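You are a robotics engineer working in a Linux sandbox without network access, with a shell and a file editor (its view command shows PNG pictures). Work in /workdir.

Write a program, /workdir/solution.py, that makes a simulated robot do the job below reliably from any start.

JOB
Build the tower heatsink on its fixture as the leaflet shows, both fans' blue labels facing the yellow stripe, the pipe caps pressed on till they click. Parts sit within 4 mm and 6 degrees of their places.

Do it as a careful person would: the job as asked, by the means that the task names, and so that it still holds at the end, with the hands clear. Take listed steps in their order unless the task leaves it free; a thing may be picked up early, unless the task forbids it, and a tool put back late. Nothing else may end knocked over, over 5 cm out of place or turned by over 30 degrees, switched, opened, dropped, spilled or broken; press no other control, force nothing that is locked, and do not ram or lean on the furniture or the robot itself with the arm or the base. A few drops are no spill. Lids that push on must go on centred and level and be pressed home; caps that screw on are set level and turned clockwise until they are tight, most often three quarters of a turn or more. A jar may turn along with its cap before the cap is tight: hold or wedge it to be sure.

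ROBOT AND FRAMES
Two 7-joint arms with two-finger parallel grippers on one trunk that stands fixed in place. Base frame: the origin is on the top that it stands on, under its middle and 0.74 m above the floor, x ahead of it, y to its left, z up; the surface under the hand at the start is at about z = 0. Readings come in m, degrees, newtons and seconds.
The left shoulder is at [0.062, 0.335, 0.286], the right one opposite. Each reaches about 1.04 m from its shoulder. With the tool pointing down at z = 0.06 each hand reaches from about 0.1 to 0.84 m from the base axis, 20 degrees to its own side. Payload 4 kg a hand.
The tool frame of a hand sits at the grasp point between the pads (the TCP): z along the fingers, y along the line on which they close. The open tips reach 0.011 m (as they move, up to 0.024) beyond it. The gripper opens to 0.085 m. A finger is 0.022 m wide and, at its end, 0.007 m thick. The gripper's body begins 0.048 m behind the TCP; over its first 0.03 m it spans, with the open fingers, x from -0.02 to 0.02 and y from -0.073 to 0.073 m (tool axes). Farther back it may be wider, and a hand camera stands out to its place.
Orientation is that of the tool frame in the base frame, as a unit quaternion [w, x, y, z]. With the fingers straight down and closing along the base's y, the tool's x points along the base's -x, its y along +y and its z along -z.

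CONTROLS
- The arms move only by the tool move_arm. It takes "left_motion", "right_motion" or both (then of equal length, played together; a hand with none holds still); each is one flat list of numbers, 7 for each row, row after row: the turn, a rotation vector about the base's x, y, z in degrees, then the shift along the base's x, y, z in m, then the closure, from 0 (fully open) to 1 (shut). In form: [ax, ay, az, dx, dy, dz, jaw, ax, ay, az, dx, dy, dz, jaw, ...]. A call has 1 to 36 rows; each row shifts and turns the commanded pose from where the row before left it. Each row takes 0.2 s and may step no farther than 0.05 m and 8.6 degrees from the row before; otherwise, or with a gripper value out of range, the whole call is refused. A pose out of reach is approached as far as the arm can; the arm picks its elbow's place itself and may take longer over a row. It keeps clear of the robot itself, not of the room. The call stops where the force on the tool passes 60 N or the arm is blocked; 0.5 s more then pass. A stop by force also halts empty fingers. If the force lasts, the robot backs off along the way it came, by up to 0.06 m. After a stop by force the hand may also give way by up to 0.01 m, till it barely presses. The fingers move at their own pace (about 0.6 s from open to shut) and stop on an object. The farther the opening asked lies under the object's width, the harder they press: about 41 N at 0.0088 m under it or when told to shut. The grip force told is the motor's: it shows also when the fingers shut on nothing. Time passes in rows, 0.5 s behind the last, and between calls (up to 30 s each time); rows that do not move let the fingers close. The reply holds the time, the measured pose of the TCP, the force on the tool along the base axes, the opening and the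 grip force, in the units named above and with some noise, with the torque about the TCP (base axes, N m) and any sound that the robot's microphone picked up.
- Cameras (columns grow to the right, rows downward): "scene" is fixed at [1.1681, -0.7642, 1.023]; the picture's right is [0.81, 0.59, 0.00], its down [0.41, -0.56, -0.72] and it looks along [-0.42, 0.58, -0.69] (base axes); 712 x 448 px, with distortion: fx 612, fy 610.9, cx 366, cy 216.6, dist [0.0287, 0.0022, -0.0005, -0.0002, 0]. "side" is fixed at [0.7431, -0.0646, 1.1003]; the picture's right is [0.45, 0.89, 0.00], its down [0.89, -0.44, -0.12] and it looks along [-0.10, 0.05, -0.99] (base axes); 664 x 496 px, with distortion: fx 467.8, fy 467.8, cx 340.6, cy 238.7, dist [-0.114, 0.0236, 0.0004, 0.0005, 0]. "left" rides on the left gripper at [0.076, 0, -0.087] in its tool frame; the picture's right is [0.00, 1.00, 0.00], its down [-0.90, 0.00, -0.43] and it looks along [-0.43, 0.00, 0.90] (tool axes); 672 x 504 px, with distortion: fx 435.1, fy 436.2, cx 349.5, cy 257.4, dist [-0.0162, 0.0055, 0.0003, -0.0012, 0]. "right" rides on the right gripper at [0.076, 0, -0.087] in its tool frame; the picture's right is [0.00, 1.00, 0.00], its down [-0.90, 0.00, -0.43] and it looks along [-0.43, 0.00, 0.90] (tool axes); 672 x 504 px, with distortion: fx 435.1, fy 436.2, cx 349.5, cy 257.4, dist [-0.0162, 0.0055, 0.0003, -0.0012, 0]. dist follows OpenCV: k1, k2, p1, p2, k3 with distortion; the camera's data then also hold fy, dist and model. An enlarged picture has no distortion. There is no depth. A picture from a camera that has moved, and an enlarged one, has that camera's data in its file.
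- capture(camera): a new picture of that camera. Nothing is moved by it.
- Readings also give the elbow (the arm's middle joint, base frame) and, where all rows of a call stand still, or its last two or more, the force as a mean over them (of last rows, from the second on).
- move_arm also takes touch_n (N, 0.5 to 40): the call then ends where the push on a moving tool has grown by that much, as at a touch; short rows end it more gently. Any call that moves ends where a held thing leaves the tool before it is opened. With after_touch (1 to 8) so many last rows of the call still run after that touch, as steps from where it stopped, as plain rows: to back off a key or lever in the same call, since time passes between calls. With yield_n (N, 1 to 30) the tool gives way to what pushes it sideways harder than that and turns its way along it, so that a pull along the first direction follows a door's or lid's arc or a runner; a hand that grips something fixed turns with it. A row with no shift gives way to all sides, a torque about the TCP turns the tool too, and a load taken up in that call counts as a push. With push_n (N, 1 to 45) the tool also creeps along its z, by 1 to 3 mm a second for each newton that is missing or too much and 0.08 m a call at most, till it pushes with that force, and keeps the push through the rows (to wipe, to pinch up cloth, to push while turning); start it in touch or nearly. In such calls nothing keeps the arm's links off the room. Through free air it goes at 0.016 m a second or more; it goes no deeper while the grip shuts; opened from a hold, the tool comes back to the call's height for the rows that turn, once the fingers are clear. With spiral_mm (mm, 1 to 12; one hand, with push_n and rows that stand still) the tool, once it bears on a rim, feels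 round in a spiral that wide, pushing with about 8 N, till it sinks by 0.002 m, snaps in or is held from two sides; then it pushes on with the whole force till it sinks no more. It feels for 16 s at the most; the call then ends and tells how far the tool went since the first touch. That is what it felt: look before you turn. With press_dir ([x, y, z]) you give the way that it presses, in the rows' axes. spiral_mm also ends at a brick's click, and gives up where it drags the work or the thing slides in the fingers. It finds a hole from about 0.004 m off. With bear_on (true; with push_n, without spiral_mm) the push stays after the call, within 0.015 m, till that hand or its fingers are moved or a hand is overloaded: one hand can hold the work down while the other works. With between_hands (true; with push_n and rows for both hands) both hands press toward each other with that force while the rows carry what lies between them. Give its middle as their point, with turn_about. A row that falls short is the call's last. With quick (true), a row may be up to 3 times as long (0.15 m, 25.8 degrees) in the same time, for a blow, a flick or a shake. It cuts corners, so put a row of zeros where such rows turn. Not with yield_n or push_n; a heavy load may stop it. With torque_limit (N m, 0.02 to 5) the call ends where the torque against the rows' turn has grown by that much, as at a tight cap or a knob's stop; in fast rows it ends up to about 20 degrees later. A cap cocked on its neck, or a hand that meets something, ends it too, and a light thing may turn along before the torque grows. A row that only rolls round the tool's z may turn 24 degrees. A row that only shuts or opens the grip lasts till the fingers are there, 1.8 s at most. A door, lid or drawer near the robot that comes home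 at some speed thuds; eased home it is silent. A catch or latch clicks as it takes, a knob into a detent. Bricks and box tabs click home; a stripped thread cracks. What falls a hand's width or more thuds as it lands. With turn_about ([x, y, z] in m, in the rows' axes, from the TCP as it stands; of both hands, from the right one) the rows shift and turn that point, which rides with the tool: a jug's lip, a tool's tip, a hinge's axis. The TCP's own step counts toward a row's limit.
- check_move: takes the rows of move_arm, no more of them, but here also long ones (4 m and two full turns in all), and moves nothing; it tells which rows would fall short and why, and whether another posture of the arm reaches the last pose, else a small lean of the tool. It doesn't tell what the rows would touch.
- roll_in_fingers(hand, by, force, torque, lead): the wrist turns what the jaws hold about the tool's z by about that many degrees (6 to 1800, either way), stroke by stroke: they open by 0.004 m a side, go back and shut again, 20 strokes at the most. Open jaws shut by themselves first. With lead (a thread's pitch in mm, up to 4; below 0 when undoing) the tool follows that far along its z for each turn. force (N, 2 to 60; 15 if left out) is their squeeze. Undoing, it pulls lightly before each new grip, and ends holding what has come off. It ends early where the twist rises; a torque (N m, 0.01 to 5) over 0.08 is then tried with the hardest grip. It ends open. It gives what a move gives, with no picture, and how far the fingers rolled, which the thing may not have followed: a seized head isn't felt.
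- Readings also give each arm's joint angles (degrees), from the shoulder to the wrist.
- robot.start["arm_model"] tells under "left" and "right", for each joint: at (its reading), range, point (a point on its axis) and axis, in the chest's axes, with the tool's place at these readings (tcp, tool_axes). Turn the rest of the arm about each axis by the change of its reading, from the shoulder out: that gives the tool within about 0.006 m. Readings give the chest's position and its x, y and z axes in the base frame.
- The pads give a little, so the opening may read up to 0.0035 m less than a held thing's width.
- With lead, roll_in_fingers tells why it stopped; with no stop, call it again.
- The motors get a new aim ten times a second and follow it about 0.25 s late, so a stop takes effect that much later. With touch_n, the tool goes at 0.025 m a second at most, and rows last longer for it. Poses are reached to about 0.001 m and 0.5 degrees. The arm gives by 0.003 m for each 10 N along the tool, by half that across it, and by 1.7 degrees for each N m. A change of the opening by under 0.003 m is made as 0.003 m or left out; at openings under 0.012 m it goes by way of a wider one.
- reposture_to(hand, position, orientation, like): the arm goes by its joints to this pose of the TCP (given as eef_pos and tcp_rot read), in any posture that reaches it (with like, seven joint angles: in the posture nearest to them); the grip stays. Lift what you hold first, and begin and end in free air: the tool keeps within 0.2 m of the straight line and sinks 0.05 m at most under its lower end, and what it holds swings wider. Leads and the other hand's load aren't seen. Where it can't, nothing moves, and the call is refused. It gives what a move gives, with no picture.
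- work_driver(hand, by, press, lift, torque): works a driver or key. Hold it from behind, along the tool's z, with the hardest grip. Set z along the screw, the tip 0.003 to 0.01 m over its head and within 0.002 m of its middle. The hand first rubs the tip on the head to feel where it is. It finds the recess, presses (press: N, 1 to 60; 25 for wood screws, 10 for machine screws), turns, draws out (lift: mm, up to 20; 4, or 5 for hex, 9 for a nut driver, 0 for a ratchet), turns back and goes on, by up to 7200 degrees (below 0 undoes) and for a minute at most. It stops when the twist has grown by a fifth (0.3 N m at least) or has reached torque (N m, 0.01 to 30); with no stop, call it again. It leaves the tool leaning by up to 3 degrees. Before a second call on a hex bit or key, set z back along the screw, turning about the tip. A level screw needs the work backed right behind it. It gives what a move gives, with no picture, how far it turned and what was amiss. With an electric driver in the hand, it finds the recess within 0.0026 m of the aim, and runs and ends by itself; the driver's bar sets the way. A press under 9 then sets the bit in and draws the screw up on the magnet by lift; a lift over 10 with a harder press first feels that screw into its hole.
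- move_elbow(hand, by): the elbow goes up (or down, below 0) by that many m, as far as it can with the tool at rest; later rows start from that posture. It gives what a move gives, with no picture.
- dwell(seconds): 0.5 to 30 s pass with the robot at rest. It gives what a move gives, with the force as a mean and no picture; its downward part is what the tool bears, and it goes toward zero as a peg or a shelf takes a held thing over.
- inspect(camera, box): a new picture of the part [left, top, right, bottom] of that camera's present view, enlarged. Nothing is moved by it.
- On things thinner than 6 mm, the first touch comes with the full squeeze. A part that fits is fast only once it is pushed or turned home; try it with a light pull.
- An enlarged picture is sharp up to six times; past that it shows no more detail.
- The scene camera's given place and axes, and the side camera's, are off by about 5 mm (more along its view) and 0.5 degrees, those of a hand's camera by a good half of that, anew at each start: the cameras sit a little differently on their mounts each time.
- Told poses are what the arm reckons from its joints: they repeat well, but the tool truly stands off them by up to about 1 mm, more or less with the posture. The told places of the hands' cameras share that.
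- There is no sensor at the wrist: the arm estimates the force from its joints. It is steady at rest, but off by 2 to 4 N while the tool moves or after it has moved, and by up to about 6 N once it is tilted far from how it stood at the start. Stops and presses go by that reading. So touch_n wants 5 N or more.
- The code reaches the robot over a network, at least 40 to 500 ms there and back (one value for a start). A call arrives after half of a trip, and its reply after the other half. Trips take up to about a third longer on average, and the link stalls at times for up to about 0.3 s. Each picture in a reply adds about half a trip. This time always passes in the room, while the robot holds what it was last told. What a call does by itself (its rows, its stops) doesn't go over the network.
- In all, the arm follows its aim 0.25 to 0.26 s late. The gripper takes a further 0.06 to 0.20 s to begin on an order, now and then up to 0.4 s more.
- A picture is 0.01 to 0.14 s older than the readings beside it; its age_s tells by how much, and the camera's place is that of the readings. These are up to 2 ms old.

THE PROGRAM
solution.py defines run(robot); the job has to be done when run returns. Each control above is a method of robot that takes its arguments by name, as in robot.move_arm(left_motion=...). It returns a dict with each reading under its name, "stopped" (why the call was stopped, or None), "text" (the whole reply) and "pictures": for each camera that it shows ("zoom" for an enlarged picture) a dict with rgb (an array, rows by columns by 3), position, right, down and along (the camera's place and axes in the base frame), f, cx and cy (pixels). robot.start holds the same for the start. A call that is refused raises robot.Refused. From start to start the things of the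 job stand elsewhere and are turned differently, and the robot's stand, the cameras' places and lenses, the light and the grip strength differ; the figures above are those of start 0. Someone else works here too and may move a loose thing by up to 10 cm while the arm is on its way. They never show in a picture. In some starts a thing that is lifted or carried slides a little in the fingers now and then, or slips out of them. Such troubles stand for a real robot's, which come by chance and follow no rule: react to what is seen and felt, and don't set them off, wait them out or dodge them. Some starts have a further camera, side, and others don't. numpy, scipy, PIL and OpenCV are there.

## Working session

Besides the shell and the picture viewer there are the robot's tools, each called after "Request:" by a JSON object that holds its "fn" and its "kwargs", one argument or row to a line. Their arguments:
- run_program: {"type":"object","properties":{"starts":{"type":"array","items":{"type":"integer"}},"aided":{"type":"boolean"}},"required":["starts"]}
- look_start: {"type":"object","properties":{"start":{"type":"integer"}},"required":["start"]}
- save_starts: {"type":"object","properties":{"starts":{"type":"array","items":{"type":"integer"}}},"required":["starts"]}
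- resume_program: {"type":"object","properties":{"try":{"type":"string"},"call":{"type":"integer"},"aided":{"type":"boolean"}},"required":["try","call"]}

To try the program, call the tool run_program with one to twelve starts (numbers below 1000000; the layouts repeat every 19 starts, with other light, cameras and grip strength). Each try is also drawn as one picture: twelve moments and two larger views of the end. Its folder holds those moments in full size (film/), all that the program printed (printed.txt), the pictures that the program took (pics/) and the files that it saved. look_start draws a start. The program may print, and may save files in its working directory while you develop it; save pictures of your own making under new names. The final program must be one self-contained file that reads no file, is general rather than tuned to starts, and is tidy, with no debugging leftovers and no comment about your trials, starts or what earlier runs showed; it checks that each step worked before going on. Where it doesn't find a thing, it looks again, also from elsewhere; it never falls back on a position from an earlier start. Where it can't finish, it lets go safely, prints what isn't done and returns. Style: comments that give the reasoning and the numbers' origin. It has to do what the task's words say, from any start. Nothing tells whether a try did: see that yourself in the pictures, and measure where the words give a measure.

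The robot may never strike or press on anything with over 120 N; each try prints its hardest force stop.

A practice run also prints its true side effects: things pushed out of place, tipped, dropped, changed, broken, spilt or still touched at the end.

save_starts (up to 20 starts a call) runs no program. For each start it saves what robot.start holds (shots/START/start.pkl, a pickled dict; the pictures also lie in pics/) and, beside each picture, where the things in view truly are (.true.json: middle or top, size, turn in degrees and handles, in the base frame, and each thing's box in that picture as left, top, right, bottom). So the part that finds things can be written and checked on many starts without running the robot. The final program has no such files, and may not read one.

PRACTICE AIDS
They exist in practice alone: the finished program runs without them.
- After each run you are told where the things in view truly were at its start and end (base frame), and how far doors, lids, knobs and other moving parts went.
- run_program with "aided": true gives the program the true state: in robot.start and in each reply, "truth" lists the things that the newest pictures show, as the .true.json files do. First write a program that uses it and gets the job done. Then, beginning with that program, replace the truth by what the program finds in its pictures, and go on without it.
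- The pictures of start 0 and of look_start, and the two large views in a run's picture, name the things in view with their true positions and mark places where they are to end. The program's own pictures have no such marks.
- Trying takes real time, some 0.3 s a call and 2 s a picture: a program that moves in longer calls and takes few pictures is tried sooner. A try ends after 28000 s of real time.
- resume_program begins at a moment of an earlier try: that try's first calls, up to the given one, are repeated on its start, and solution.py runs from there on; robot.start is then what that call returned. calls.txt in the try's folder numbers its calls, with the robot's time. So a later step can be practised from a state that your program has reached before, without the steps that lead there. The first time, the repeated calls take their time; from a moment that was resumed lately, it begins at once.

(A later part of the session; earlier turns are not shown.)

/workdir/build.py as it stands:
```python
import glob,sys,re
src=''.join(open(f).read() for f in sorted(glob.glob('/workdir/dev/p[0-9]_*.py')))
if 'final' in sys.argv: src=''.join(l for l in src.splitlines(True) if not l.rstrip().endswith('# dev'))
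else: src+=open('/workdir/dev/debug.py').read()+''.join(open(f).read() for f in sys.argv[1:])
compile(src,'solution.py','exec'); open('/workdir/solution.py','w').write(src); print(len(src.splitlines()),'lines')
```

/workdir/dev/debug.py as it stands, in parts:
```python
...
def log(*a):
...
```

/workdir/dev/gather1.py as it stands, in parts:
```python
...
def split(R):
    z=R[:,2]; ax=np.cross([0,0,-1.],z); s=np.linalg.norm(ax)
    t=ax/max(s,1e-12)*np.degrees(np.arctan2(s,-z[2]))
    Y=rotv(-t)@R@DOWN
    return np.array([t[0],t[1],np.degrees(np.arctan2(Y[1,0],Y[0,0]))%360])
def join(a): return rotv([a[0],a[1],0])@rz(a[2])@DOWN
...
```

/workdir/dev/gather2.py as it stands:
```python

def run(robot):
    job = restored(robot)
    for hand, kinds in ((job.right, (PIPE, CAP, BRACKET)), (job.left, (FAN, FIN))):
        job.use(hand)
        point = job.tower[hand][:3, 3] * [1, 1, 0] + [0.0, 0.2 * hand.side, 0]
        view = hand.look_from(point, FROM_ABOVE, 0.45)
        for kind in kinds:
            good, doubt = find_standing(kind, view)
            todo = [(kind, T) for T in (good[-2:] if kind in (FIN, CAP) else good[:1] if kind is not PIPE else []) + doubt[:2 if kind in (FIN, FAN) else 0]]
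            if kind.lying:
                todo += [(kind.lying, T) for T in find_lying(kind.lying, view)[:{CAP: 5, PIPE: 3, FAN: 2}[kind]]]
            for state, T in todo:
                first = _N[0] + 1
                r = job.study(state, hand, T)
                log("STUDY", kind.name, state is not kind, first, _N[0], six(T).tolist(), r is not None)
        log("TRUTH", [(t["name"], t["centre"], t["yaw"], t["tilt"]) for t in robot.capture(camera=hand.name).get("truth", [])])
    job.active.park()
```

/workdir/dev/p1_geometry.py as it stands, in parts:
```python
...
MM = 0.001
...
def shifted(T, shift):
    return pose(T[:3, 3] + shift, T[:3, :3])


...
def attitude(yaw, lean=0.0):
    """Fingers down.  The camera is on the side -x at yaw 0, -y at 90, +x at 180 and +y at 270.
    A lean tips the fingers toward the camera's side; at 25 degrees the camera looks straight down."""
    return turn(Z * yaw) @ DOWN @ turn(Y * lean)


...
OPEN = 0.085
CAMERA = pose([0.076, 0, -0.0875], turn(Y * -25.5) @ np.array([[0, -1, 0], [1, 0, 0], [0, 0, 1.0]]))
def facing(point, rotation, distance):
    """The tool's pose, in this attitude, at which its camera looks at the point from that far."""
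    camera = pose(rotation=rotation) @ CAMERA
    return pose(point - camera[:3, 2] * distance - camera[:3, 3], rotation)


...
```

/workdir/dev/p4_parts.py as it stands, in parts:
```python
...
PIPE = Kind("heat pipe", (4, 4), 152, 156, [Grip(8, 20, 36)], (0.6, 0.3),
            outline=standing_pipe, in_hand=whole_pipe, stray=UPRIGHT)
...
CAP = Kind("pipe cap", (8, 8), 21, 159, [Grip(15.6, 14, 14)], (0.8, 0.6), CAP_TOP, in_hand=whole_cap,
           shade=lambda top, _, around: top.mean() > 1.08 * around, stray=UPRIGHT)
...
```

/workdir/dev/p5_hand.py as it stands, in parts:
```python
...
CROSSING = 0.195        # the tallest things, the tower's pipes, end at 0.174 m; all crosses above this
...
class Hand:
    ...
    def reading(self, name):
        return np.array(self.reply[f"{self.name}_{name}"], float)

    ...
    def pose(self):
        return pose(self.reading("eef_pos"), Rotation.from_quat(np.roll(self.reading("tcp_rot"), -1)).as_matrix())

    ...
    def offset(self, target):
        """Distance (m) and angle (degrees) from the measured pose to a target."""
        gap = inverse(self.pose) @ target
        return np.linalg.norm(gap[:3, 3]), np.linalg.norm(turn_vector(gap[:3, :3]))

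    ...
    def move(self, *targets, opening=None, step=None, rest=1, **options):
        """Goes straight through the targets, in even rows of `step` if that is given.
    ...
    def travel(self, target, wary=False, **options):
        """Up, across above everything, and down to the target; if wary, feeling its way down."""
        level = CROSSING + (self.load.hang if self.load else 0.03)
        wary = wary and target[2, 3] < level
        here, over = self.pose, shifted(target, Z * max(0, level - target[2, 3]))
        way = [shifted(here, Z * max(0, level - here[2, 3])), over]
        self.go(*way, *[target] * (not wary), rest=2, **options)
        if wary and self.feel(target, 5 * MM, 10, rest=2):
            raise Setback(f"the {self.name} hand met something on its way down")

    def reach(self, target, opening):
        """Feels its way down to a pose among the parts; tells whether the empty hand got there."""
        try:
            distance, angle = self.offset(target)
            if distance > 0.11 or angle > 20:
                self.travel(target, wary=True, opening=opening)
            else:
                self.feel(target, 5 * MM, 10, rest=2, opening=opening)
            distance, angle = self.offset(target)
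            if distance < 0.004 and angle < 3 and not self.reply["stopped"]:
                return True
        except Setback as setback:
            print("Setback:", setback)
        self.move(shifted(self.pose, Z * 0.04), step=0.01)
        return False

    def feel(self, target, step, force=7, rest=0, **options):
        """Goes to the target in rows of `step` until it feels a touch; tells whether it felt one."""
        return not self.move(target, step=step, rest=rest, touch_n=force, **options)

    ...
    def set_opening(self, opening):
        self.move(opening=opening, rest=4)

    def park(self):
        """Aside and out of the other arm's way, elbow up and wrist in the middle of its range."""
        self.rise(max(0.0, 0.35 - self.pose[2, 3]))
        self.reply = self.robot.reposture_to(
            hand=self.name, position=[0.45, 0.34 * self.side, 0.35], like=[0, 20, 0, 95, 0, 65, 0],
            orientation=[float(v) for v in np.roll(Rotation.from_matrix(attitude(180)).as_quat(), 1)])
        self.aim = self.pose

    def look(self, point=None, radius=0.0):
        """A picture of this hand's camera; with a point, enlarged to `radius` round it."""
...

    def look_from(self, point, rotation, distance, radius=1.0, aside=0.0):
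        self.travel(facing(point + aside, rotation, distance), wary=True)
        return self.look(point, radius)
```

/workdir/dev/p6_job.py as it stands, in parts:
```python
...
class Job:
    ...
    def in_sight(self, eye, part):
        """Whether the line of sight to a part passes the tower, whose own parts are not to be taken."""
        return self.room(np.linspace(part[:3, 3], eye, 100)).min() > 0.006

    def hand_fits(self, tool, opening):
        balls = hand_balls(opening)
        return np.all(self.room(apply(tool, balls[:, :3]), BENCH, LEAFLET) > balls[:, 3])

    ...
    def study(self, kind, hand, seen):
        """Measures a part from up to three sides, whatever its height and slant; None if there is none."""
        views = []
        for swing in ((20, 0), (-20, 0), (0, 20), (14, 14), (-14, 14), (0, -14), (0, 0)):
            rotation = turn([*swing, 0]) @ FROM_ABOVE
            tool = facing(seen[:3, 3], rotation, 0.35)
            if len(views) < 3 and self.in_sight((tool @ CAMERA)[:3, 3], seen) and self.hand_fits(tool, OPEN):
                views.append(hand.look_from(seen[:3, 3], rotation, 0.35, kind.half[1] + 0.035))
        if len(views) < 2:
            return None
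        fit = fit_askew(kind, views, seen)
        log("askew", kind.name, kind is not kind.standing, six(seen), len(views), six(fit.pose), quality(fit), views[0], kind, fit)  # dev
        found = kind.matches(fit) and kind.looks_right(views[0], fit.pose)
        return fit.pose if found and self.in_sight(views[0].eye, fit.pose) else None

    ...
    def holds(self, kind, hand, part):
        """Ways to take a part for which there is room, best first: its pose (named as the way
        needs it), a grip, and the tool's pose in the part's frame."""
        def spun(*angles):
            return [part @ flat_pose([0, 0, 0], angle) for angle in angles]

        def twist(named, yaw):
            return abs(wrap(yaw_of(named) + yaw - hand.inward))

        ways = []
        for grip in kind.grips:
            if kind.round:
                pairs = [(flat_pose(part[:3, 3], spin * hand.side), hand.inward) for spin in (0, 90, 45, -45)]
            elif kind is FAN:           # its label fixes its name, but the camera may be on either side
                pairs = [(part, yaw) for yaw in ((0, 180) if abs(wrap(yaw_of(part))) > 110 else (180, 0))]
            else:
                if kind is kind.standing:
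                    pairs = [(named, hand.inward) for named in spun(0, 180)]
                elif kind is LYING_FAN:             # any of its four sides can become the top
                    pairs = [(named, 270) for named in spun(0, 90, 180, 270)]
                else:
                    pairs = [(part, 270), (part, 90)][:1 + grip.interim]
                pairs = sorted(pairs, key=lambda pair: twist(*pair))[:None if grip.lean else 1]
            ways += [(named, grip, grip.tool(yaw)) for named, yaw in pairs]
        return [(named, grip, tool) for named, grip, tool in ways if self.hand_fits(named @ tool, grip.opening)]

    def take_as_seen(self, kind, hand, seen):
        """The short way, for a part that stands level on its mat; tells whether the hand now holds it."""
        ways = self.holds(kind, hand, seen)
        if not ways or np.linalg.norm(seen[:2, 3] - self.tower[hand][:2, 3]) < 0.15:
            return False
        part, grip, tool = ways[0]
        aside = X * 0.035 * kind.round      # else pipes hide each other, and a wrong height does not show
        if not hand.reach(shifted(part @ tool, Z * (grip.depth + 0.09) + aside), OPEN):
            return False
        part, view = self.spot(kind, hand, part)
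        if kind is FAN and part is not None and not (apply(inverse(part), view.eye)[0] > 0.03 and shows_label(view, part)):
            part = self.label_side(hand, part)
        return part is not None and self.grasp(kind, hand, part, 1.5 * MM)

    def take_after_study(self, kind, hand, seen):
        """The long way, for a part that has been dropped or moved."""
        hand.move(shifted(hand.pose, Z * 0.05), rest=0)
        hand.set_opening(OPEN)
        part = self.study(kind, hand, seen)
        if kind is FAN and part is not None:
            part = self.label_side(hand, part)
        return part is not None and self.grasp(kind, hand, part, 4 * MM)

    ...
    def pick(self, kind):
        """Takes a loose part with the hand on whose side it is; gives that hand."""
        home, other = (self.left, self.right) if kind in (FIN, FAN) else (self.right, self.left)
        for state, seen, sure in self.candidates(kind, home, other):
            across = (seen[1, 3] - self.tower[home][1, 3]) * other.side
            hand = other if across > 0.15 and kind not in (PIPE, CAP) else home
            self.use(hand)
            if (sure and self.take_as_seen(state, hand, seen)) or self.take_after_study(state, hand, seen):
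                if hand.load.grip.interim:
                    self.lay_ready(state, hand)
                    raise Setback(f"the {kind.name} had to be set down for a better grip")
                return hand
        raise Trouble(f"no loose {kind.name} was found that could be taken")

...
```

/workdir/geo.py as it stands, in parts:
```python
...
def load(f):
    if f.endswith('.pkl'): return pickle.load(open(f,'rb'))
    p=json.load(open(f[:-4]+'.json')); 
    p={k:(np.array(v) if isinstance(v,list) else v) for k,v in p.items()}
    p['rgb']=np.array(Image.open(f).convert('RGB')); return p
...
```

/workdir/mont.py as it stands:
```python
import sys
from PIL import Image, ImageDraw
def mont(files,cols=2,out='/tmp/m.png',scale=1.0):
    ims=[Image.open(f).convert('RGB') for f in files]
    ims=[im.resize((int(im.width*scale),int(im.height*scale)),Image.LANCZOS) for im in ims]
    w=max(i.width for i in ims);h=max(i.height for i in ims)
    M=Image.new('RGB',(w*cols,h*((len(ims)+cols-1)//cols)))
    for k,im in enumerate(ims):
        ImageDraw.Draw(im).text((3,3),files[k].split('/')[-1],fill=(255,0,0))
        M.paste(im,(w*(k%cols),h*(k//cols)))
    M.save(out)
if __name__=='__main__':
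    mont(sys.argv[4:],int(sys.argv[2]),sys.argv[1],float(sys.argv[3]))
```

Request:
{"fn": "resume_program", "kwargs": {
  "try": "016_start13",
  "call": 212,
  "aided": true
}}

```text
start 13: the program crashed; ended at 645 s after 44 calls; force stops 0; side effects: tw pipe3 on the floor; picture: runs/020_start13/film.png
truly, at the start (base frame, m): base block middle [0.585, -0.245, 0.018], turned 90.0 degrees; spring bracket middle [0.51, -0.245, 0.021], turned 90.0 degrees; fan cradle middle [0.395, -0.24, 0.021], turned 90.0 degrees; tower fan middle [0.57, 0.3, 0.046], turned 90.0 degrees; tower fan middle [0.485, 0.3, 0.046], turned 90.0 degrees; fin pack middle [0.581, 0.14, 0.013], turned 90.0 degrees; fin pack middle [0.507, 0.14, 0.013], turned 90.0 degrees; fin pack middle [0.433, 0.14, 0.013], turned 90.0 degrees; fin pack middle [0.359, 0.14, 0.013], turned 90.0 degrees; fin pack middle [0.385, 0.3, 0.013], turned 90.0 degrees; top cover middle [0.41, -0.4, 0.015], turned 90.0 degrees; short heat pipe middle [0.52, -0.46, 0.082], turned 90.0 degrees; short heat pipe middle [0.52, -0.42, 0.082], turned 90.0 degrees; short heat pipe middle [0.52, -0.38, 0.082], turned 90.0 degrees; short heat pipe middle [0.52, -0.34, 0.082], turned 90.0 degrees; pipe cap middle [0.585, -0.46, 0.017], turned 90.0 degrees
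truly, at the end (base frame, m): base block middle [0.585, -0.245, 0.018], turned 90.0 degrees; spring bracket middle [0.449, -0.235, 0.033], turned 151.0 degrees; fan cradle middle [0.399, -0.241, 0.026], turned 92.0 degrees; tower fan middle [0.626, 0.272, 0.022], turned 51.0 degrees; tower fan middle [0.498, -0.188, 0.05], turned 81.0 degrees; fin pack middle [0.581, 0.14, 0.013], turned 90.0 degrees; fin pack middle [0.507, 0.142, 0.013], turned 89.0 degrees; fin pack middle [0.443, 0.111, 0.013], turned 107.0 degrees; fin pack middle [0.328, 0.088, 0.013], turned 96.0 degrees; fin pack middle [0.396, 0.272, 0.013], turned 92.0 degrees; top cover middle [0.413, -0.395, 0.015], turned 90.0 degrees; short heat pipe middle [0.518, -0.461, 0.082], turned 88.0 degrees; short heat pipe middle [0.517, -0.423, 0.082], turned 79.0 degrees; short heat pipe middle [0.918, -0.203, -0.736], turned -109.0 degrees; short heat pipe middle [0.612, -0.322, 0.01], turned 92.0 degrees; pipe cap middle [0.559, -0.338, 0.014], turned 5.0 degrees
Traceback (most recent call last):
  File "solution.py", line 1430, in run
    r = job.study(state, hand, T)
  File "solution.py", line 1065, in study
    views.append(hand.look_from(seen[:3, 3], rotation, 0.35, kind.half[1] + 0.035))
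                 ~~~~~~~~~~~~~~^^^^^^^^^^^^^^^^^^^^^^^^^^^^^^^^^^^^^^^^^^^^^^^^^^^
  File "solution.py", line 931, in look_from
    self.travel(facing(point + aside, rotation, distance), wary=True)
    ~~~~~~~~~~~^^^^^^^^^^^^^^^^^^^^^^^^^^^^^^^^^^^^^^^^^^^^^^^^^^^^^^
  File "solution.py", line 872, in travel
    self.go(*way, *[target] * (not wary), rest=2, **options)
    ~~~~~~~^^^^^^^^^^^^^^^^^^^^^^^^^^^^^^^^^^^^^^^^^^^^^^^^^
  File "solution.py", line 848, in go
    raise Setback(f"the {self.name} arm was held up ({self.reply['stopped'] or 'out of reach'})")
<run_path>.Setback: the right arm was held up (out of reach)
```

```bash
cd /workdir; for r in 019_start6 020_start13; do grep  "^askew" runs/$r/log.txt | cut -c1-200; tail -3 runs/$r/log.txt | cut -c1-420; done; python3 - <<'E'
import pickle
s=pickle.load(open('/workdir/shots/0/start.pkl','rb')); print(s['arm_model']['right']['range'])
E
python3 mont.py /tmp/a.png 3 0.8 runs/019_start6/o004_askew.jpg runs/019_start6/o010_askew.jpg runs/019_start6/o013_askew.jpg $(ls runs/019_start6/o*_askew.jpg | tail -2) $(ls runs/020_start13/o*_askew.jpg | head -1)
```

```text
askew heat pipe True [ 553.6 -224.8   10.     0.     0.   154.5] 3 [ 550.8 -223.7   32.1    1.4   -0.3  -25.9] q 0.44/0.25 #4
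askew heat pipe True [ 510.5 -451.1   10.     0.     0.   177. ] 3 [ 511.3 -444.3   15.6  -19.6    0.1   -3.3] q 0.18/0.07 #7
askew heat pipe True [ 456.9 -269.6   10.     0.     0.    13.5] 3 [ 465.7 -295.4   14.2    3.     0.3   14. ] q 0.24/0.11 #10
askew pipe cap False [ 522.3 -421.3   27.     0.     0.     0. ] 3 [ 521.3 -420.5   26.     0.     0.     0. ] q 0.31/0.30 #13
askew pipe cap False [563.  -74.5  27.    0.    0.    0. ] 3 [563.1 -72.1  18.3   0.    0.    0. ] q 0.33/0.30 #16
askew pipe cap True [ 461.7 -219.3   13.8    0.     0.    99. ] 3 [ 463.2 -220.8   14.1    0.1   -0.3  -84. ] q 0.63/0.76 #19
      mv r 629.3 [593.5  47.2 238.2] d [-0.6 -0.6  0.2] F [-1.9 -1.8  1.2] w 85.2 q [  9  37 -43  87  45  38 -73]  
      mv r 632.4 [592.5 181.9 237.6] d [ -1.6 -29.1  -0.4] F [-0.9 -0.4  1.4] w 85.2 q [ 54  71 -26   4  55  99 -47]  ['right hand out of reach, approached as far as the arm can: row 9 (row 9: joint 4 at its end (1 is at the shoulder); short by 0.011 m and 3.0 degrees)']
      mv r 633.1 [592.2 183.  237.9] d [ -1.9 -28.   -0.1] F [-0.2 -0.3  1.9] w 85.2 q [ 54  71 -26   5  55  99 -48]  ['right hand out of reach, approached as far as the arm can: row 1 (row 1: joint 4 at its end (1 is at the shoulder); short by 0.014 m and 3.0 degrees)']
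askew heat pipe True [ 610.4 -323.6   10.     0.     0.    91.5] 3 [ 612.3 -322.2    8.4    0.1   -0.3  -88.6] q 0.34/0.10 #4
askew heat pipe True [ 519.2 -490.6   10.     0.     0.     0. ] 3 [ 509.5 -483.5  -10.2    0.1  -24.5  174.5] q 0.15/0.00 #7
askew pipe cap False [ 529.8 -470.7   27.     0.     0.     0. ] 3 [ 528.7 -469.    27.5    0.     0.     0. ] q 0.32/0.30 #10
askew pipe cap False [ 408.6 -244.9   27.     0.     0.     0. ] 3 [ 420.7 -250.7   43.9    0.     0.     0. ] q 0.43/0.40 #13
askew pipe cap True [ 411.4 -245.7   13.8    0.     0.    60. ] 3 [ 415.4 -246.9   40.9   12.1    7.1   60.6] q 0.80/0.88 #16
askew pipe cap True [ 622.6 -413.2   13.8    0.     0.     3. ] 3 [ 624.3 -417.6    4.8    0.9  -24.1 -175.9] q 0.39/0.35 #19
STUDY pipe cap True 17 19 [622.6, -413.2, 13.8, 0.0, 0.0, 3.0] False
      mv r 643.4 [ 611.1 -515.1  241.4] d [17.3 29.7  3.4] F [ 1.4  1.2 -0.9] w 84.8 q [-175  -59  -91   80  -84  103   68]  ['right hand out of reach, approached as far as the arm can: row 6 (row 6: joint 1 at its end (1 is at the shoulder); short by 0.004 m and 1.0 degrees)']
      mv r 644.5 [ 611.3 -514.9  241.1] d [17.5 29.9  3.1] F [ 0.7  1.2 -0.7] w 84.8 q [-175  -60  -88   79  -86  105   69]  ['right hand out of reach, approached as far as the arm can: row 1 (row 1: joint 1 at its end (1 is at the shoulder); short by 0.016 m and 3.0 degrees)']
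[[-175.0, 175.0], [-126.0, 126.0], [-175.0, 175.0], [2.0, 145.0], [-175.0, 175.0], [-117.0, 117.0], [-175.0, 175.0]]
```

View /tmp/a.png

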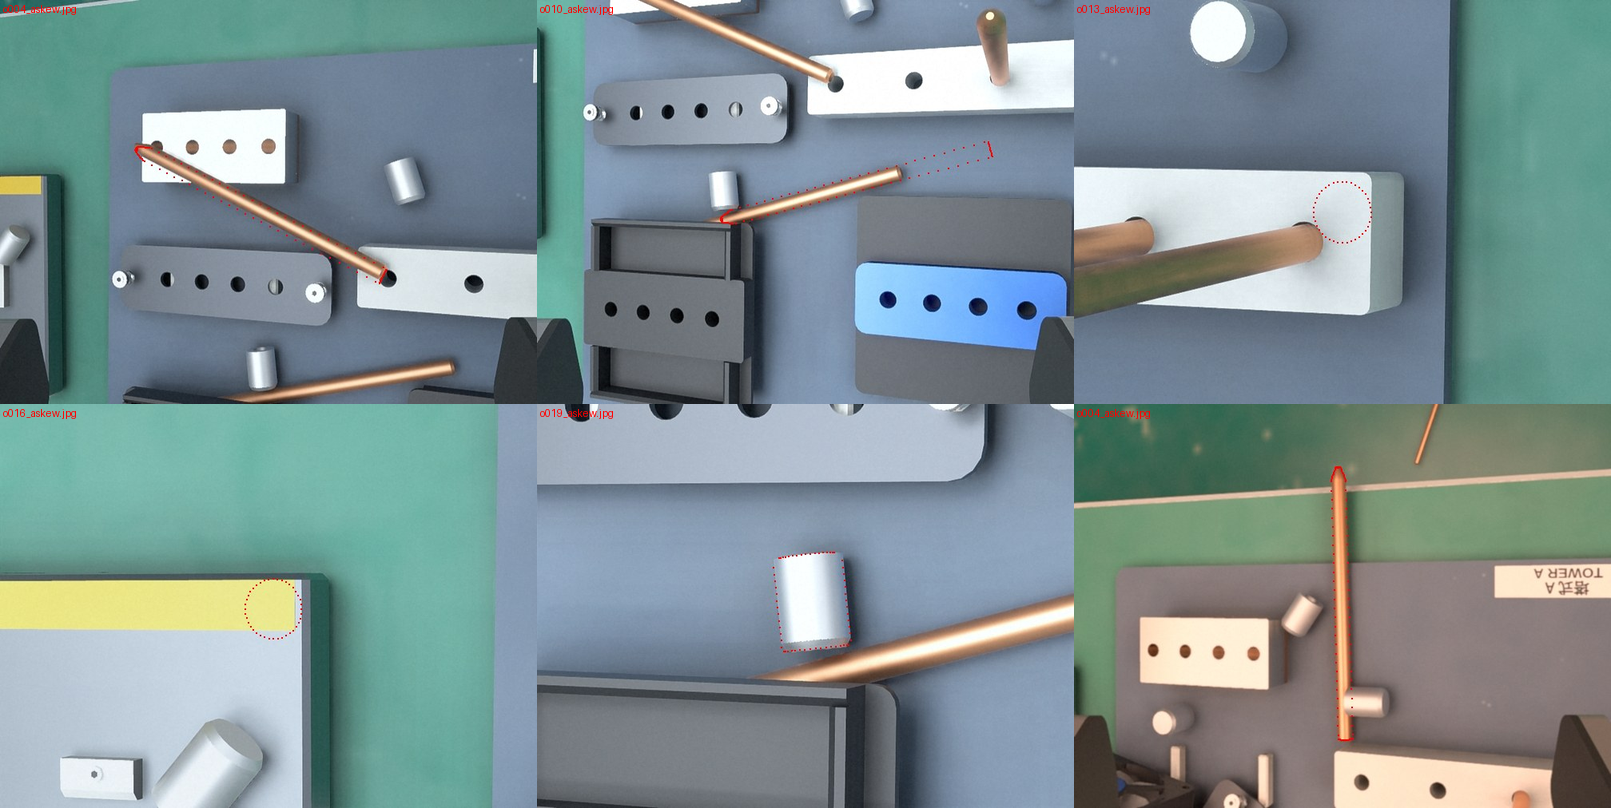

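```bash
cd /workdir; grep "^      mv" runs/020_start13/log.txt | sed 's/d \[.*w / /' | cut -c7-110; grep "^      mv" runs/019_start6/log.txt | sed 's/d \[.*w / /' | cut -c7-110 | tail -22
```

```text
mv l 541.9 [450.3 339.7 350.4]  85.2 q [-1 11  1 86  0 83  1]  
mv r 545.7 [ 472.6 -250.4  339.1]  84.8 q [ 10  -1  -6 107   8  50 -19]  
mv r 551.2 [ 581.6 -405.6  234.2]  84.8 q [-33  24 -12 100 -32  44  39]  
mv r 555.3 [ 581.7 -242.4  234.2]  84.8 q [ 44  25  26 100  23  42 -32]  
mv r 558.7 [ 665.  -323.4  243.6]  84.8 q [ 6 40 11 61 -8 75  4]  
mv r 566.5 [ 490.3 -572.9  234.6]  84.8 q [-47  26   2  96 -38  61  65]  
mv r 570.9 [ 490.5 -408.7  235.1]  84.8 q [ 30   8  31 123  32  27 -22]  
mv r 574.4 [ 573.  -490.2  244.3]  84.8 q [-11  30  13  78  -9  68  25]  
mv r 582.8 [ 500.5 -552.3  251.7]  84.8 q [-42  24   5  96 -38  62  61]  
mv r 587.2 [ 500.6 -388.9  251.8]  84.8 q [ 29   8  25 119  31  33 -23]  
mv r 590.6 [ 584.1 -470.2  261.4]  84.8 q [-8 30 13 74 -8 71 22]  
mv r 596.6 [ 379.7 -326.1  251. ]  84.8 q [-16  -6   9 133 -40  44  48]  
mv r 601.4 [ 379.3 -162.8  251.5]  84.8 q [ -71  -25 -103  115    8   48  -35]  
mv r 604.8 [ 462.9 -244.4  261.2]  84.8 q [-127  -22 -121   99  -20   66   12]  
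mv r 610.5 [ 381.9 -326.5  238.5]  84.8 q [-133    6 -109  133  -36   39   47]  
mv r 615.2 [ 381.8 -163.4  237.8]  84.8 q [-124  -11 -172  118   38   54  -67]  
mv r 618.8 [ 465.7 -245.4  247.8]  84.8 q [-150  -16 -153  101   -8   60    0]  
mv r 628.2 [ 593.5 -494.8  238.2]  84.8 q [-175  -50 -102   88  -79   95   73]  
mv r 632.2 [ 593.4 -330.8  238.7]  84.8 q [-122  -64  -75  101  -69   68   55]  
mv r 635.6 [ 676.2 -413.1  247.9]  84.8 q [-164  -61  -94   54  -67  100   40]  
mv r 643.4 [ 611.1 -515.1  241.4]  6: joint 1 at its end (1 is at the shoulder); short by 0.004 m and 1.
mv r 644.5 [ 611.3 -514.9  241.1]  1: joint 1 at its end (1 is at the shoulder); short by 0.016 m and 3.
mv r 540.6 [ 471.2 -199.7  338.6]  85.2 q [ 14   1 -11 105  13  52 -31]  
mv r 544.7 [ 524.7 -307.4  234.9]  85.2 q [-33  15 -26 115 -30  32  28]  
mv r 548.4 [ 524.4 -144.1  234.1]  84.9 q [ 48  24  12  99  32  52 -52]  
mv r 551.3 [ 607.4 -224.9  244.5]  85.2 q [ 12  33   2  73   0  69 -10]  
mv r 558.8 [ 481.1 -533.2  234.3]  85.2 q [-48  22  -3 102 -37  57  62]  
mv r 562.8 [ 482.2 -370.7  234.4]  85.2 q [ 24   8  16 123  38  32 -34]  
mv r 565.8 [ 564.4 -451.8  244.1]  85.2 q [-12  28   4  82  -4  66  17]  
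mv r 572.2 [ 428.1 -352.5  235.1]  85.2 q [-31   4  -4 127 -44  42  54]  
mv r 576.7 [ 427.8 -188.7  234.6]  84.9 q [ 16  16 -36 116  49  60 -74]  
mv r 579.6 [ 510.8 -270.5  244.4]  85.2 q [-18  24 -36  94  17  62 -23]  
mv r 588.2 [ 493.5 -504.   251.8]  85.2 q [-77  28 -50 102 -11  48  35]  
mv r 591.9 [ 492.8 -341.4  251.9]  85.2 q [ -4   9 -22 118  45  42 -44]  
mv r 594.8 [ 576.4 -422.1  261.3]  85.2 q [-27  30 -26  78  13  70   0]  
mv r 600.7 [ 533.6 -157.   251.7]  85.2 q [-18  17 -37 111  -2  25 -19]  
mv r 604.1 [533.7   5.8 251.4]  85.2 q [ 45  38 -11  72  40  75 -62]  
mv r 607.0 [617.3 -75.3 261.6]  84.9 q [ 17  42 -21  55  16  80 -34]  
mv r 613.3 [ 432.2 -301.8  238.3]  85.2 q [-72   6 -59 128 -36  34  37]  
mv r 617.9 [ 432.  -139.   238.5]  85.2 q [ 14  24 -48 108  53  70 -82]  
mv r 620.7 [ 515.7 -220.6  248.1]  84.9 q [-21  32 -56  90  30  69 -40]  
mv r 629.3 [593.5  47.2 238.2]  85.2 q [  9  37 -43  87  45  38 -73]  
mv r 632.4 [592.5 181.9 237.6]  9: joint 4 at its end (1 is at the shoulder); short by 0.011 m and 3.0 d
mv r 633.1 [592.2 183.  237.9]  1: joint 4 at its end (1 is at the shoulder); short by 0.014 m and 3.0 d
```

```bash
cd /workdir; python3 - <<'E'
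import re,glob,numpy as np
for h in 'lr':
    Q=[]
    for f in glob.glob('/workdir/runs/015_start*/log.txt'):
        for l in open(f):
            if l.startswith('      mv '+h): Q.append(list(map(int,re.search(r'q \[([^\]]*)\]',l).group(1).split())))
    Q=np.array(Q); print(h,Q.min(0),Q.max(0),np.percentile(Q,1,0),np.percentile(Q,99,0))
E
```

```text
l [-174  -64 -139   19  -75   10 -125] [ 94  59  63 141  27 115 175] [-156.    -60.   -137.46   28.    -66.46   14.    -58.46] [ 51.    56.    26.38 134.    25.   106.   160.  ]
r [-111  -32 -152   32  -67   23 -153] [120  72  96 137  78 103 164] [-68.12  -3.   -91.56  53.   -52.68  27.   -77.68] [ 42.56  64.    40.   124.    66.    92.56 152.  ]
```

```bash
cd /workdir; python3 - <<'E'
import re,glob,numpy as np
for f in sorted(glob.glob('/workdir/runs/015_start*/log.txt')):
    step='prep'; out={}
    for l in open(f):
        if l.startswith('----'): step=' '.join(l.split()[1:7])
        if l.startswith('      mv '):
            q=np.array(list(map(int,re.search(r'q \[([^\]]*)\]',l).group(1).split())))
            if abs(q[0])>100 or abs(q[2])>110 or q[1]<-15: out.setdefault((step,l.split()[1]),[]).append(q)
            if 'out of reach' in l: print(f[14:26],step,l[6:60],l[l.index('q ['):][:200])
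    for k,v in out.items(): print(f[14:26],k,len(v),v[0],v[-1])
E
```

```text
015_start13/ ('fin pack [0, 0, 14] 516.7', 'l') 18 [-61 -42 -90 112 -20  55 -22] [-128  -36 -131   83  -50   74   96]
015_start13/ ('fin pack [0, 0, 28] 603.2', 'l') 16 [-159  -21 -120  112  -36   76  144] [-126  -36 -130   83  -49   74   93]
015_start13/ ('fin pack [0, 0, 42] 653.0', 'l') 15 [-138  -24 -125  107  -43   70  120] [-127  -36 -130   83  -50   74   95]
015_start13/ ('fin pack [0, 0, 56] 697.6', 'l') 15 [-152  -41 -131   79  -51   83  117] [-127  -36 -129   83  -51   75   96]
015_start13/ ('fan [-35, 0, 0] 741.9', 'l') 20 [-90 -26 -75 105 -35  60  24] [-110  -53 -105   64  -51   95  -10]
015_start13/ ('fan [35, 0, 0] 797.6', 'l') 18 [-144  -48 -106   78  -46   86   34] [-122  -57 -108   49  -54  100  -12]
015_start13/ ('top cover [0, 0, 0] 845.8', 'l') 1 [-131  -53 -110   26  -56  115  -22] [-131  -53 -110   26  -56  115  -22]
015_start13/ ('pipe cap [0, -33, 0] 1440.7', 'r') 2 [-111   23 -152  121   30   63  -51] [-105   37 -115  110   41   64  -19]
015_start13/ ('pipe cap [0, -33, 0] 1440.7', 'l') 1 [ 34 -16  21 118  14  53 -19] [ 34 -16  21 118  14  53 -19]
015_start16/ ('heat pipe [0, -11, 0] 379.6', 'r') 1 [ 20 -20  -5 122  10  56 -29] [ 20 -20  -5 122  10  56 -29]
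015_start2/l ('fan cradle [0, 0, 0] 443.8', 'r') 3 [ 42 -16  45 137  -9  30   7] [ 39 -18  40 134  -7  35   4]
015_start6/l ('prep', 'r') 2 [120 -32  73 103  30  88 130] [119 -31  72  99  29  91 131]
```

```bash
cd /workdir; python3 - <<'E'
s=open('dev/p5_hand.py').read()
s=s.replace('''        level = CROSSING + (self.load.hang if self.load else 0.03)
        wary =''','''        shoulder = self.reading("joint angles")[:3]
        if not self.load and (abs(shoulder[0]) > 90 or shoulder[1] < -15 or abs(shoulder[2]) > 100):
            self.park()         # passing close to the shoulder has wound the arm up toward its stops
        level = CROSSING + (self.load.hang if self.load else 0.03)
        wary =''')
s=s.replace('''    def look_from(self, point, rotation, distance, radius=1.0, aside=0.0):
        self.travel(facing(point + aside, rotation, distance), wary=True)
        return self.look(point, radius)''','''    def look_from(self, point, rotation, distance, radius=1.0, aside=0.0):
        """A picture from that far in that attitude, or from as near to there as the hand gets."""
        self.reach(facing(point + aside, rotation, distance))
        return self.look(point, radius)''')
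a=s.index('    def reach('); b=s.index('    def feel(')
s=s[:a]+'''    def reach(self, target, opening=OPEN):
        """Takes the empty hand to a pose, feeling its way once it is low; tells whether it got there."""
        try:
            distance, angle = self.offset(target)
            if distance > 0.11 or angle > 20 or target[2, 3] > CROSSING:
                self.travel(target, wary=True, opening=opening)
            else:
                self.feel(target, 5 * MM, 10, rest=2, opening=opening)
            distance, angle = self.offset(target)
            if distance < 0.01 and angle < 5 and not self.reply["stopped"]:
                return True
        except Setback as setback:
            print("Setback:", setback)
        self.move(shifted(self.pose, Z * 0.04), step=0.01, rest=3)
        return False

'''+s[b:]
open('dev/p5_hand.py','w').write(s)
s=open('dev/p6_job.py').read()
a=s.index('        for swing in ((20, 0)'); b=s.index('        if len(views) < 2:')
s=s[:a]+'''        for spin in (0, 90, 180, 135, 45, -45):
            rotation = attitude(hand.inward + spin * hand.side, 3)
            tool = facing(seen[:3, 3], rotation, 0.32)
            if len(views) < 3 and self.in_sight((tool @ CAMERA)[:3, 3], seen) and self.hand_fits(tool, OPEN):
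                views.append(hand.look_from(seen[:3, 3], rotation, 0.32, kind.half[1] + 0.035))
'''+s[b:]
s=s.replace('''        hand.move(shifted(hand.pose, Z * 0.05), rest=0)
        hand.set_opening(OPEN)
        part = self.study''','''        hand.move(shifted(hand.pose, Z * max(0.0, 0.12 - hand.pose[2, 3])), rest=0)       # before the fingers open
        part = self.study''')
s=s.replace("if not hand.reach(shifted(part @ tool, Z * (grip.depth + 0.09) + aside), OPEN):","if not hand.reach(shifted(part @ tool, Z * (grip.depth + 0.09) + aside)):")
s=s.replace('''            hand = other if across > 0.15 and kind not in (PIPE, CAP) else home
''','''            hand = other if across > 0.1 else home
''')
s=s.replace('''                    pairs = [(part, 270), (part, 90)][:1 + grip.interim]
''','''                    pairs = [(part, 270), (part, 90)][:2 if grip.interim else hand is self.right]
''')
open('dev/p6_job.py','w').write(s)
E
sed -i 's/(0.0, 0.2 \* hand.side/(0.0, 0.2 * hand.side/' dev/gather2.py; python3 build.py dev/cases.py dev/gather2.py
```

```text
1436 lines
```

Request:
{"fn": "resume_program", "kwargs": {
  "try": "016_start6",
  "call": 237,
  "aided": true
}}

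```text
start 6: the program ran to its end; ended at 1031 s after 183 calls; force stops 0; side effects: none; picture: runs/021_start6/film.png
truly, at the start (base frame, m): base block middle [0.585, -0.195, 0.018], turned 90.0 degrees; spring bracket middle [0.51, -0.195, 0.021], turned 90.0 degrees; fan cradle middle [0.395, -0.19, 0.021], turned 90.0 degrees; tower fan middle [0.57, 0.35, 0.046], turned 90.0 degrees; tower fan middle [0.485, 0.35, 0.046], turned 90.0 degrees; fin pack middle [0.581, 0.19, 0.013], turned 90.0 degrees; fin pack middle [0.507, 0.19, 0.013], turned 90.0 degrees; fin pack middle [0.433, 0.19, 0.013], turned 90.0 degrees; fin pack middle [0.359, 0.19, 0.013], turned 90.0 degrees; fin pack middle [0.385, 0.35, 0.013], turned 90.0 degrees; top cover middle [0.41, -0.35, 0.015], turned 90.0 degrees; short heat pipe middle [0.52, -0.41, 0.082], turned 90.0 degrees; short heat pipe middle [0.52, -0.37, 0.082], turned 90.0 degrees; short heat pipe middle [0.52, -0.33, 0.082], turned 90.0 degrees; short heat pipe middle [0.52, -0.29, 0.082], turned 90.0 degrees; pipe cap middle [0.585, -0.41, 0.017], turned 90.0 degrees
truly, at the end (base frame, m): base block middle [0.582, -0.199, 0.018], turned 89.0 degrees; spring bracket middle [0.507, -0.197, 0.021], turned 89.0 degrees; fan cradle middle [0.392, -0.19, 0.021], turned 89.0 degrees; tower fan middle [0.499, 0.374, 0.029], turned 111.0 degrees; tower fan middle [0.498, 0.095, 0.056], turned 90.0 degrees; fin pack middle [0.581, 0.19, 0.013], turned 90.0 degrees; fin pack middle [0.507, 0.19, 0.013], turned 90.0 degrees; fin pack middle [0.433, 0.19, 0.013], turned 90.0 degrees; fin pack middle [0.41, 0.042, 0.016], turned 90.0 degrees; fin pack middle [0.378, 0.376, 0.013], turned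 55.0 degrees; top cover middle [0.405, -0.351, 0.015], turned 89.0 degrees; short heat pipe middle [0.511, -0.411, 0.082], turned 95.0 degrees; short heat pipe middle [0.512, -0.375, 0.082], turned 89.0 degrees; short heat pipe middle [0.451, -0.249, 0.01], turned -165.0 degrees; short heat pipe middle [0.552, -0.223, 0.033], turned 152.0 degrees; pipe cap middle [0.559, -0.392, 0.017], turned 74.0 degrees
Setback: the right arm was held up (out of reach)
Setback: the right arm was held up (out of reach)
Setback: the right arm was held up (out of reach)
```

Request:
{"fn": "resume_program", "kwargs": {
  "try": "016_start13",
  "call": 212,
  "aided": true
}}

```text
start 13: the program ran to its end; ended at 995 s after 149 calls; force stops 0; side effects: tw pipe3 on the floor; picture: runs/022_start13/film.png
truly, at the start (base frame, m): base block middle [0.585, -0.245, 0.018], turned 90.0 degrees; spring bracket middle [0.51, -0.245, 0.021], turned 90.0 degrees; fan cradle middle [0.395, -0.24, 0.021], turned 90.0 degrees; tower fan middle [0.57, 0.3, 0.046], turned 90.0 degrees; tower fan middle [0.485, 0.3, 0.046], turned 90.0 degrees; fin pack middle [0.581, 0.14, 0.013], turned 90.0 degrees; fin pack middle [0.507, 0.14, 0.013], turned 90.0 degrees; fin pack middle [0.433, 0.14, 0.013], turned 90.0 degrees; fin pack middle [0.359, 0.14, 0.013], turned 90.0 degrees; fin pack middle [0.385, 0.3, 0.013], turned 90.0 degrees; top cover middle [0.41, -0.4, 0.015], turned 90.0 degrees; short heat pipe middle [0.52, -0.46, 0.082], turned 90.0 degrees; short heat pipe middle [0.52, -0.42, 0.082], turned 90.0 degrees; short heat pipe middle [0.52, -0.38, 0.082], turned 90.0 degrees; short heat pipe middle [0.52, -0.34, 0.082], turned 90.0 degrees; pipe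 cap middle [0.585, -0.46, 0.017], turned 90.0 degrees
truly, at the end (base frame, m): base block middle [0.585, -0.245, 0.018], turned 90.0 degrees; spring bracket middle [0.449, -0.235, 0.033], turned 151.0 degrees; fan cradle middle [0.399, -0.241, 0.026], turned 92.0 degrees; tower fan middle [0.626, 0.272, 0.022], turned 51.0 degrees; tower fan middle [0.498, -0.188, 0.05], turned 81.0 degrees; fin pack middle [0.581, 0.14, 0.013], turned 90.0 degrees; fin pack middle [0.507, 0.142, 0.013], turned 89.0 degrees; fin pack middle [0.443, 0.111, 0.013], turned 107.0 degrees; fin pack middle [0.328, 0.088, 0.013], turned 96.0 degrees; fin pack middle [0.396, 0.272, 0.013], turned 92.0 degrees; top cover middle [0.413, -0.395, 0.015], turned 90.0 degrees; short heat pipe middle [0.518, -0.461, 0.082], turned 88.0 degrees; short heat pipe middle [0.517, -0.423, 0.082], turned 79.0 degrees; short heat pipe middle [0.918, -0.203, -0.736], turned -109.0 degrees; short heat pipe middle [0.612, -0.322, 0.01], turned 92.0 degrees; pipe cap middle [0.559, -0.338, 0.014], turned 5.0 degrees
Setback: the right arm was held up (out of reach)
Setback: the right arm was held up (out of reach)
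```

Request:
{"fn": "resume_program", "kwargs": {
  "try": "016_start7",
  "call": 339,
  "aided": true
}}

```text
start 7: the program ran to its end; ended at 1439 s after 169 calls; force stops 0; side effects: tw cap2 on the floor; picture: runs/023_start7/film.png
truly, at the start (base frame, m): base block middle [0.635, -0.195, 0.018], turned 90.0 degrees; spring bracket middle [0.56, -0.195, 0.021], turned 90.0 degrees; fan cradle middle [0.445, -0.19, 0.021], turned 90.0 degrees; tower fan middle [0.62, 0.362, 0.046], turned 89.0 degrees; tower fan middle [0.535, 0.363, 0.046], turned 89.0 degrees; fin pack middle [0.629, 0.202, 0.013], turned 89.0 degrees; fin pack middle [0.555, 0.203, 0.013], turned 89.0 degrees; fin pack middle [0.481, 0.204, 0.013], turned 89.0 degrees; fin pack middle [0.407, 0.205, 0.013], turned 89.0 degrees; fin pack middle [0.435, 0.365, 0.013], turned 89.0 degrees; top cover middle [0.46, -0.35, 0.015], turned 90.0 degrees; short heat pipe middle [0.57, -0.41, 0.082], turned 90.0 degrees; short heat pipe middle [0.57, -0.37, 0.082], turned 90.0 degrees; short heat pipe middle [0.57, -0.33, 0.082], turned 90.0 degrees; short heat pipe middle [0.57, -0.29, 0.082], turned 90.0 degrees; pipe cap middle [0.635, -0.41, 0.017], turned 90.0 degrees
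truly, at the end (base frame, m): base block middle [0.635, -0.195, 0.018], turned 90.0 degrees; spring bracket middle [0.56, -0.195, 0.021], turned 90.0 degrees; fan cradle middle [0.445, -0.19, 0.021], turned 90.0 degrees; tower fan middle [0.432, 0.078, 0.033], turned -81.0 degrees; tower fan middle [0.438, 0.175, 0.033], turned 52.0 degrees; fin pack middle [0.628, 0.202, 0.013], turned 90.0 degrees; fin pack middle [0.578, 0.118, 0.026], turned 20.0 degrees; fin pack middle [0.475, 0.204, 0.013], turned 85.0 degrees; fin pack middle [0.407, 0.205, 0.013], turned 89.0 degrees; fin pack middle [0.416, 0.36, 0.013], turned 136.0 degrees; top cover middle [0.459, -0.348, 0.015], turned 91.0 degrees; short heat pipe middle [0.568, -0.411, 0.082], turned 90.0 degrees; short heat pipe middle [0.559, -0.173, 0.031], turned 4.0 degrees; short heat pipe middle [0.568, -0.15, 0.021], turned -6.0 degrees; short heat pipe middle [0.568, -0.292, 0.082], turned 90.0 degrees; pipe cap middle [0.599, -0.236, 0.017], turned 91.0 degrees
Setback: the right arm was held up (out of reach)
Setback: the right arm was held up (out of reach)
Setback: the right arm was held up (out of reach)
```

Request:
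{"fn": "resume_program", "kwargs": {
  "try": "016_start2",
  "call": 206,
  "aided": true
}}

```text
start 2: the program ran to its end; ended at 1082 s after 173 calls; force stops 0; side effects: none; picture: runs/024_start2/film.png
truly, at the start (base frame, m): base block middle [0.585, -0.245, 0.018], turned 90.0 degrees; spring bracket middle [0.51, -0.245, 0.021], turned 90.0 degrees; fan cradle middle [0.395, -0.24, 0.021], turned 90.0 degrees; tower fan middle [0.57, 0.3, 0.046], turned 90.0 degrees; tower fan middle [0.485, 0.3, 0.046], turned 90.0 degrees; fin pack middle [0.581, 0.14, 0.013], turned 90.0 degrees; fin pack middle [0.507, 0.14, 0.013], turned 90.0 degrees; fin pack middle [0.433, 0.14, 0.013], turned 90.0 degrees; fin pack middle [0.359, 0.14, 0.013], turned 90.0 degrees; fin pack middle [0.385, 0.3, 0.013], turned 90.0 degrees; top cover middle [0.41, -0.4, 0.015], turned 90.0 degrees; short heat pipe middle [0.52, -0.46, 0.082], turned 90.0 degrees; short heat pipe middle [0.52, -0.42, 0.082], turned 90.0 degrees; short heat pipe middle [0.52, -0.38, 0.082], turned 90.0 degrees; short heat pipe middle [0.52, -0.34, 0.082], turned 90.0 degrees; pipe cap middle [0.585, -0.46, 0.017], turned 90.0 degrees
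truly, at the end (base frame, m): base block middle [0.585, -0.245, 0.018], turned 90.0 degrees; spring bracket middle [0.51, -0.244, 0.021], turned 90.0 degrees; fan cradle middle [0.395, -0.24, 0.021], turned 90.0 degrees; tower fan middle [0.527, 0.187, 0.06], turned 88.0 degrees; tower fan middle [0.527, 0.337, 0.046], turned -72.0 degrees; fin pack middle [0.581, 0.14, 0.013], turned 90.0 degrees; fin pack middle [0.507, 0.14, 0.013], turned 90.0 degrees; fin pack middle [0.433, 0.14, 0.013], turned 90.0 degrees; fin pack middle [0.37, 0.16, 0.021], turned -133.0 degrees; fin pack middle [0.498, 0.03, 0.031], turned 80.0 degrees; top cover middle [0.493, -0.056, 0.028], turned 96.0 degrees; short heat pipe middle [0.517, -0.46, 0.082], turned 99.0 degrees; short heat pipe middle [0.518, -0.421, 0.082], turned 90.0 degrees; short heat pipe middle [0.518, -0.377, 0.082], turned 92.0 degrees; short heat pipe middle [0.528, -0.158, 0.022], turned -11.0 degrees; pipe cap middle [0.538, -0.241, 0.017], turned 91.0 degrees
Setback: the right arm was held up (out of reach)
Setback: the right arm was held up (out of reach)
```

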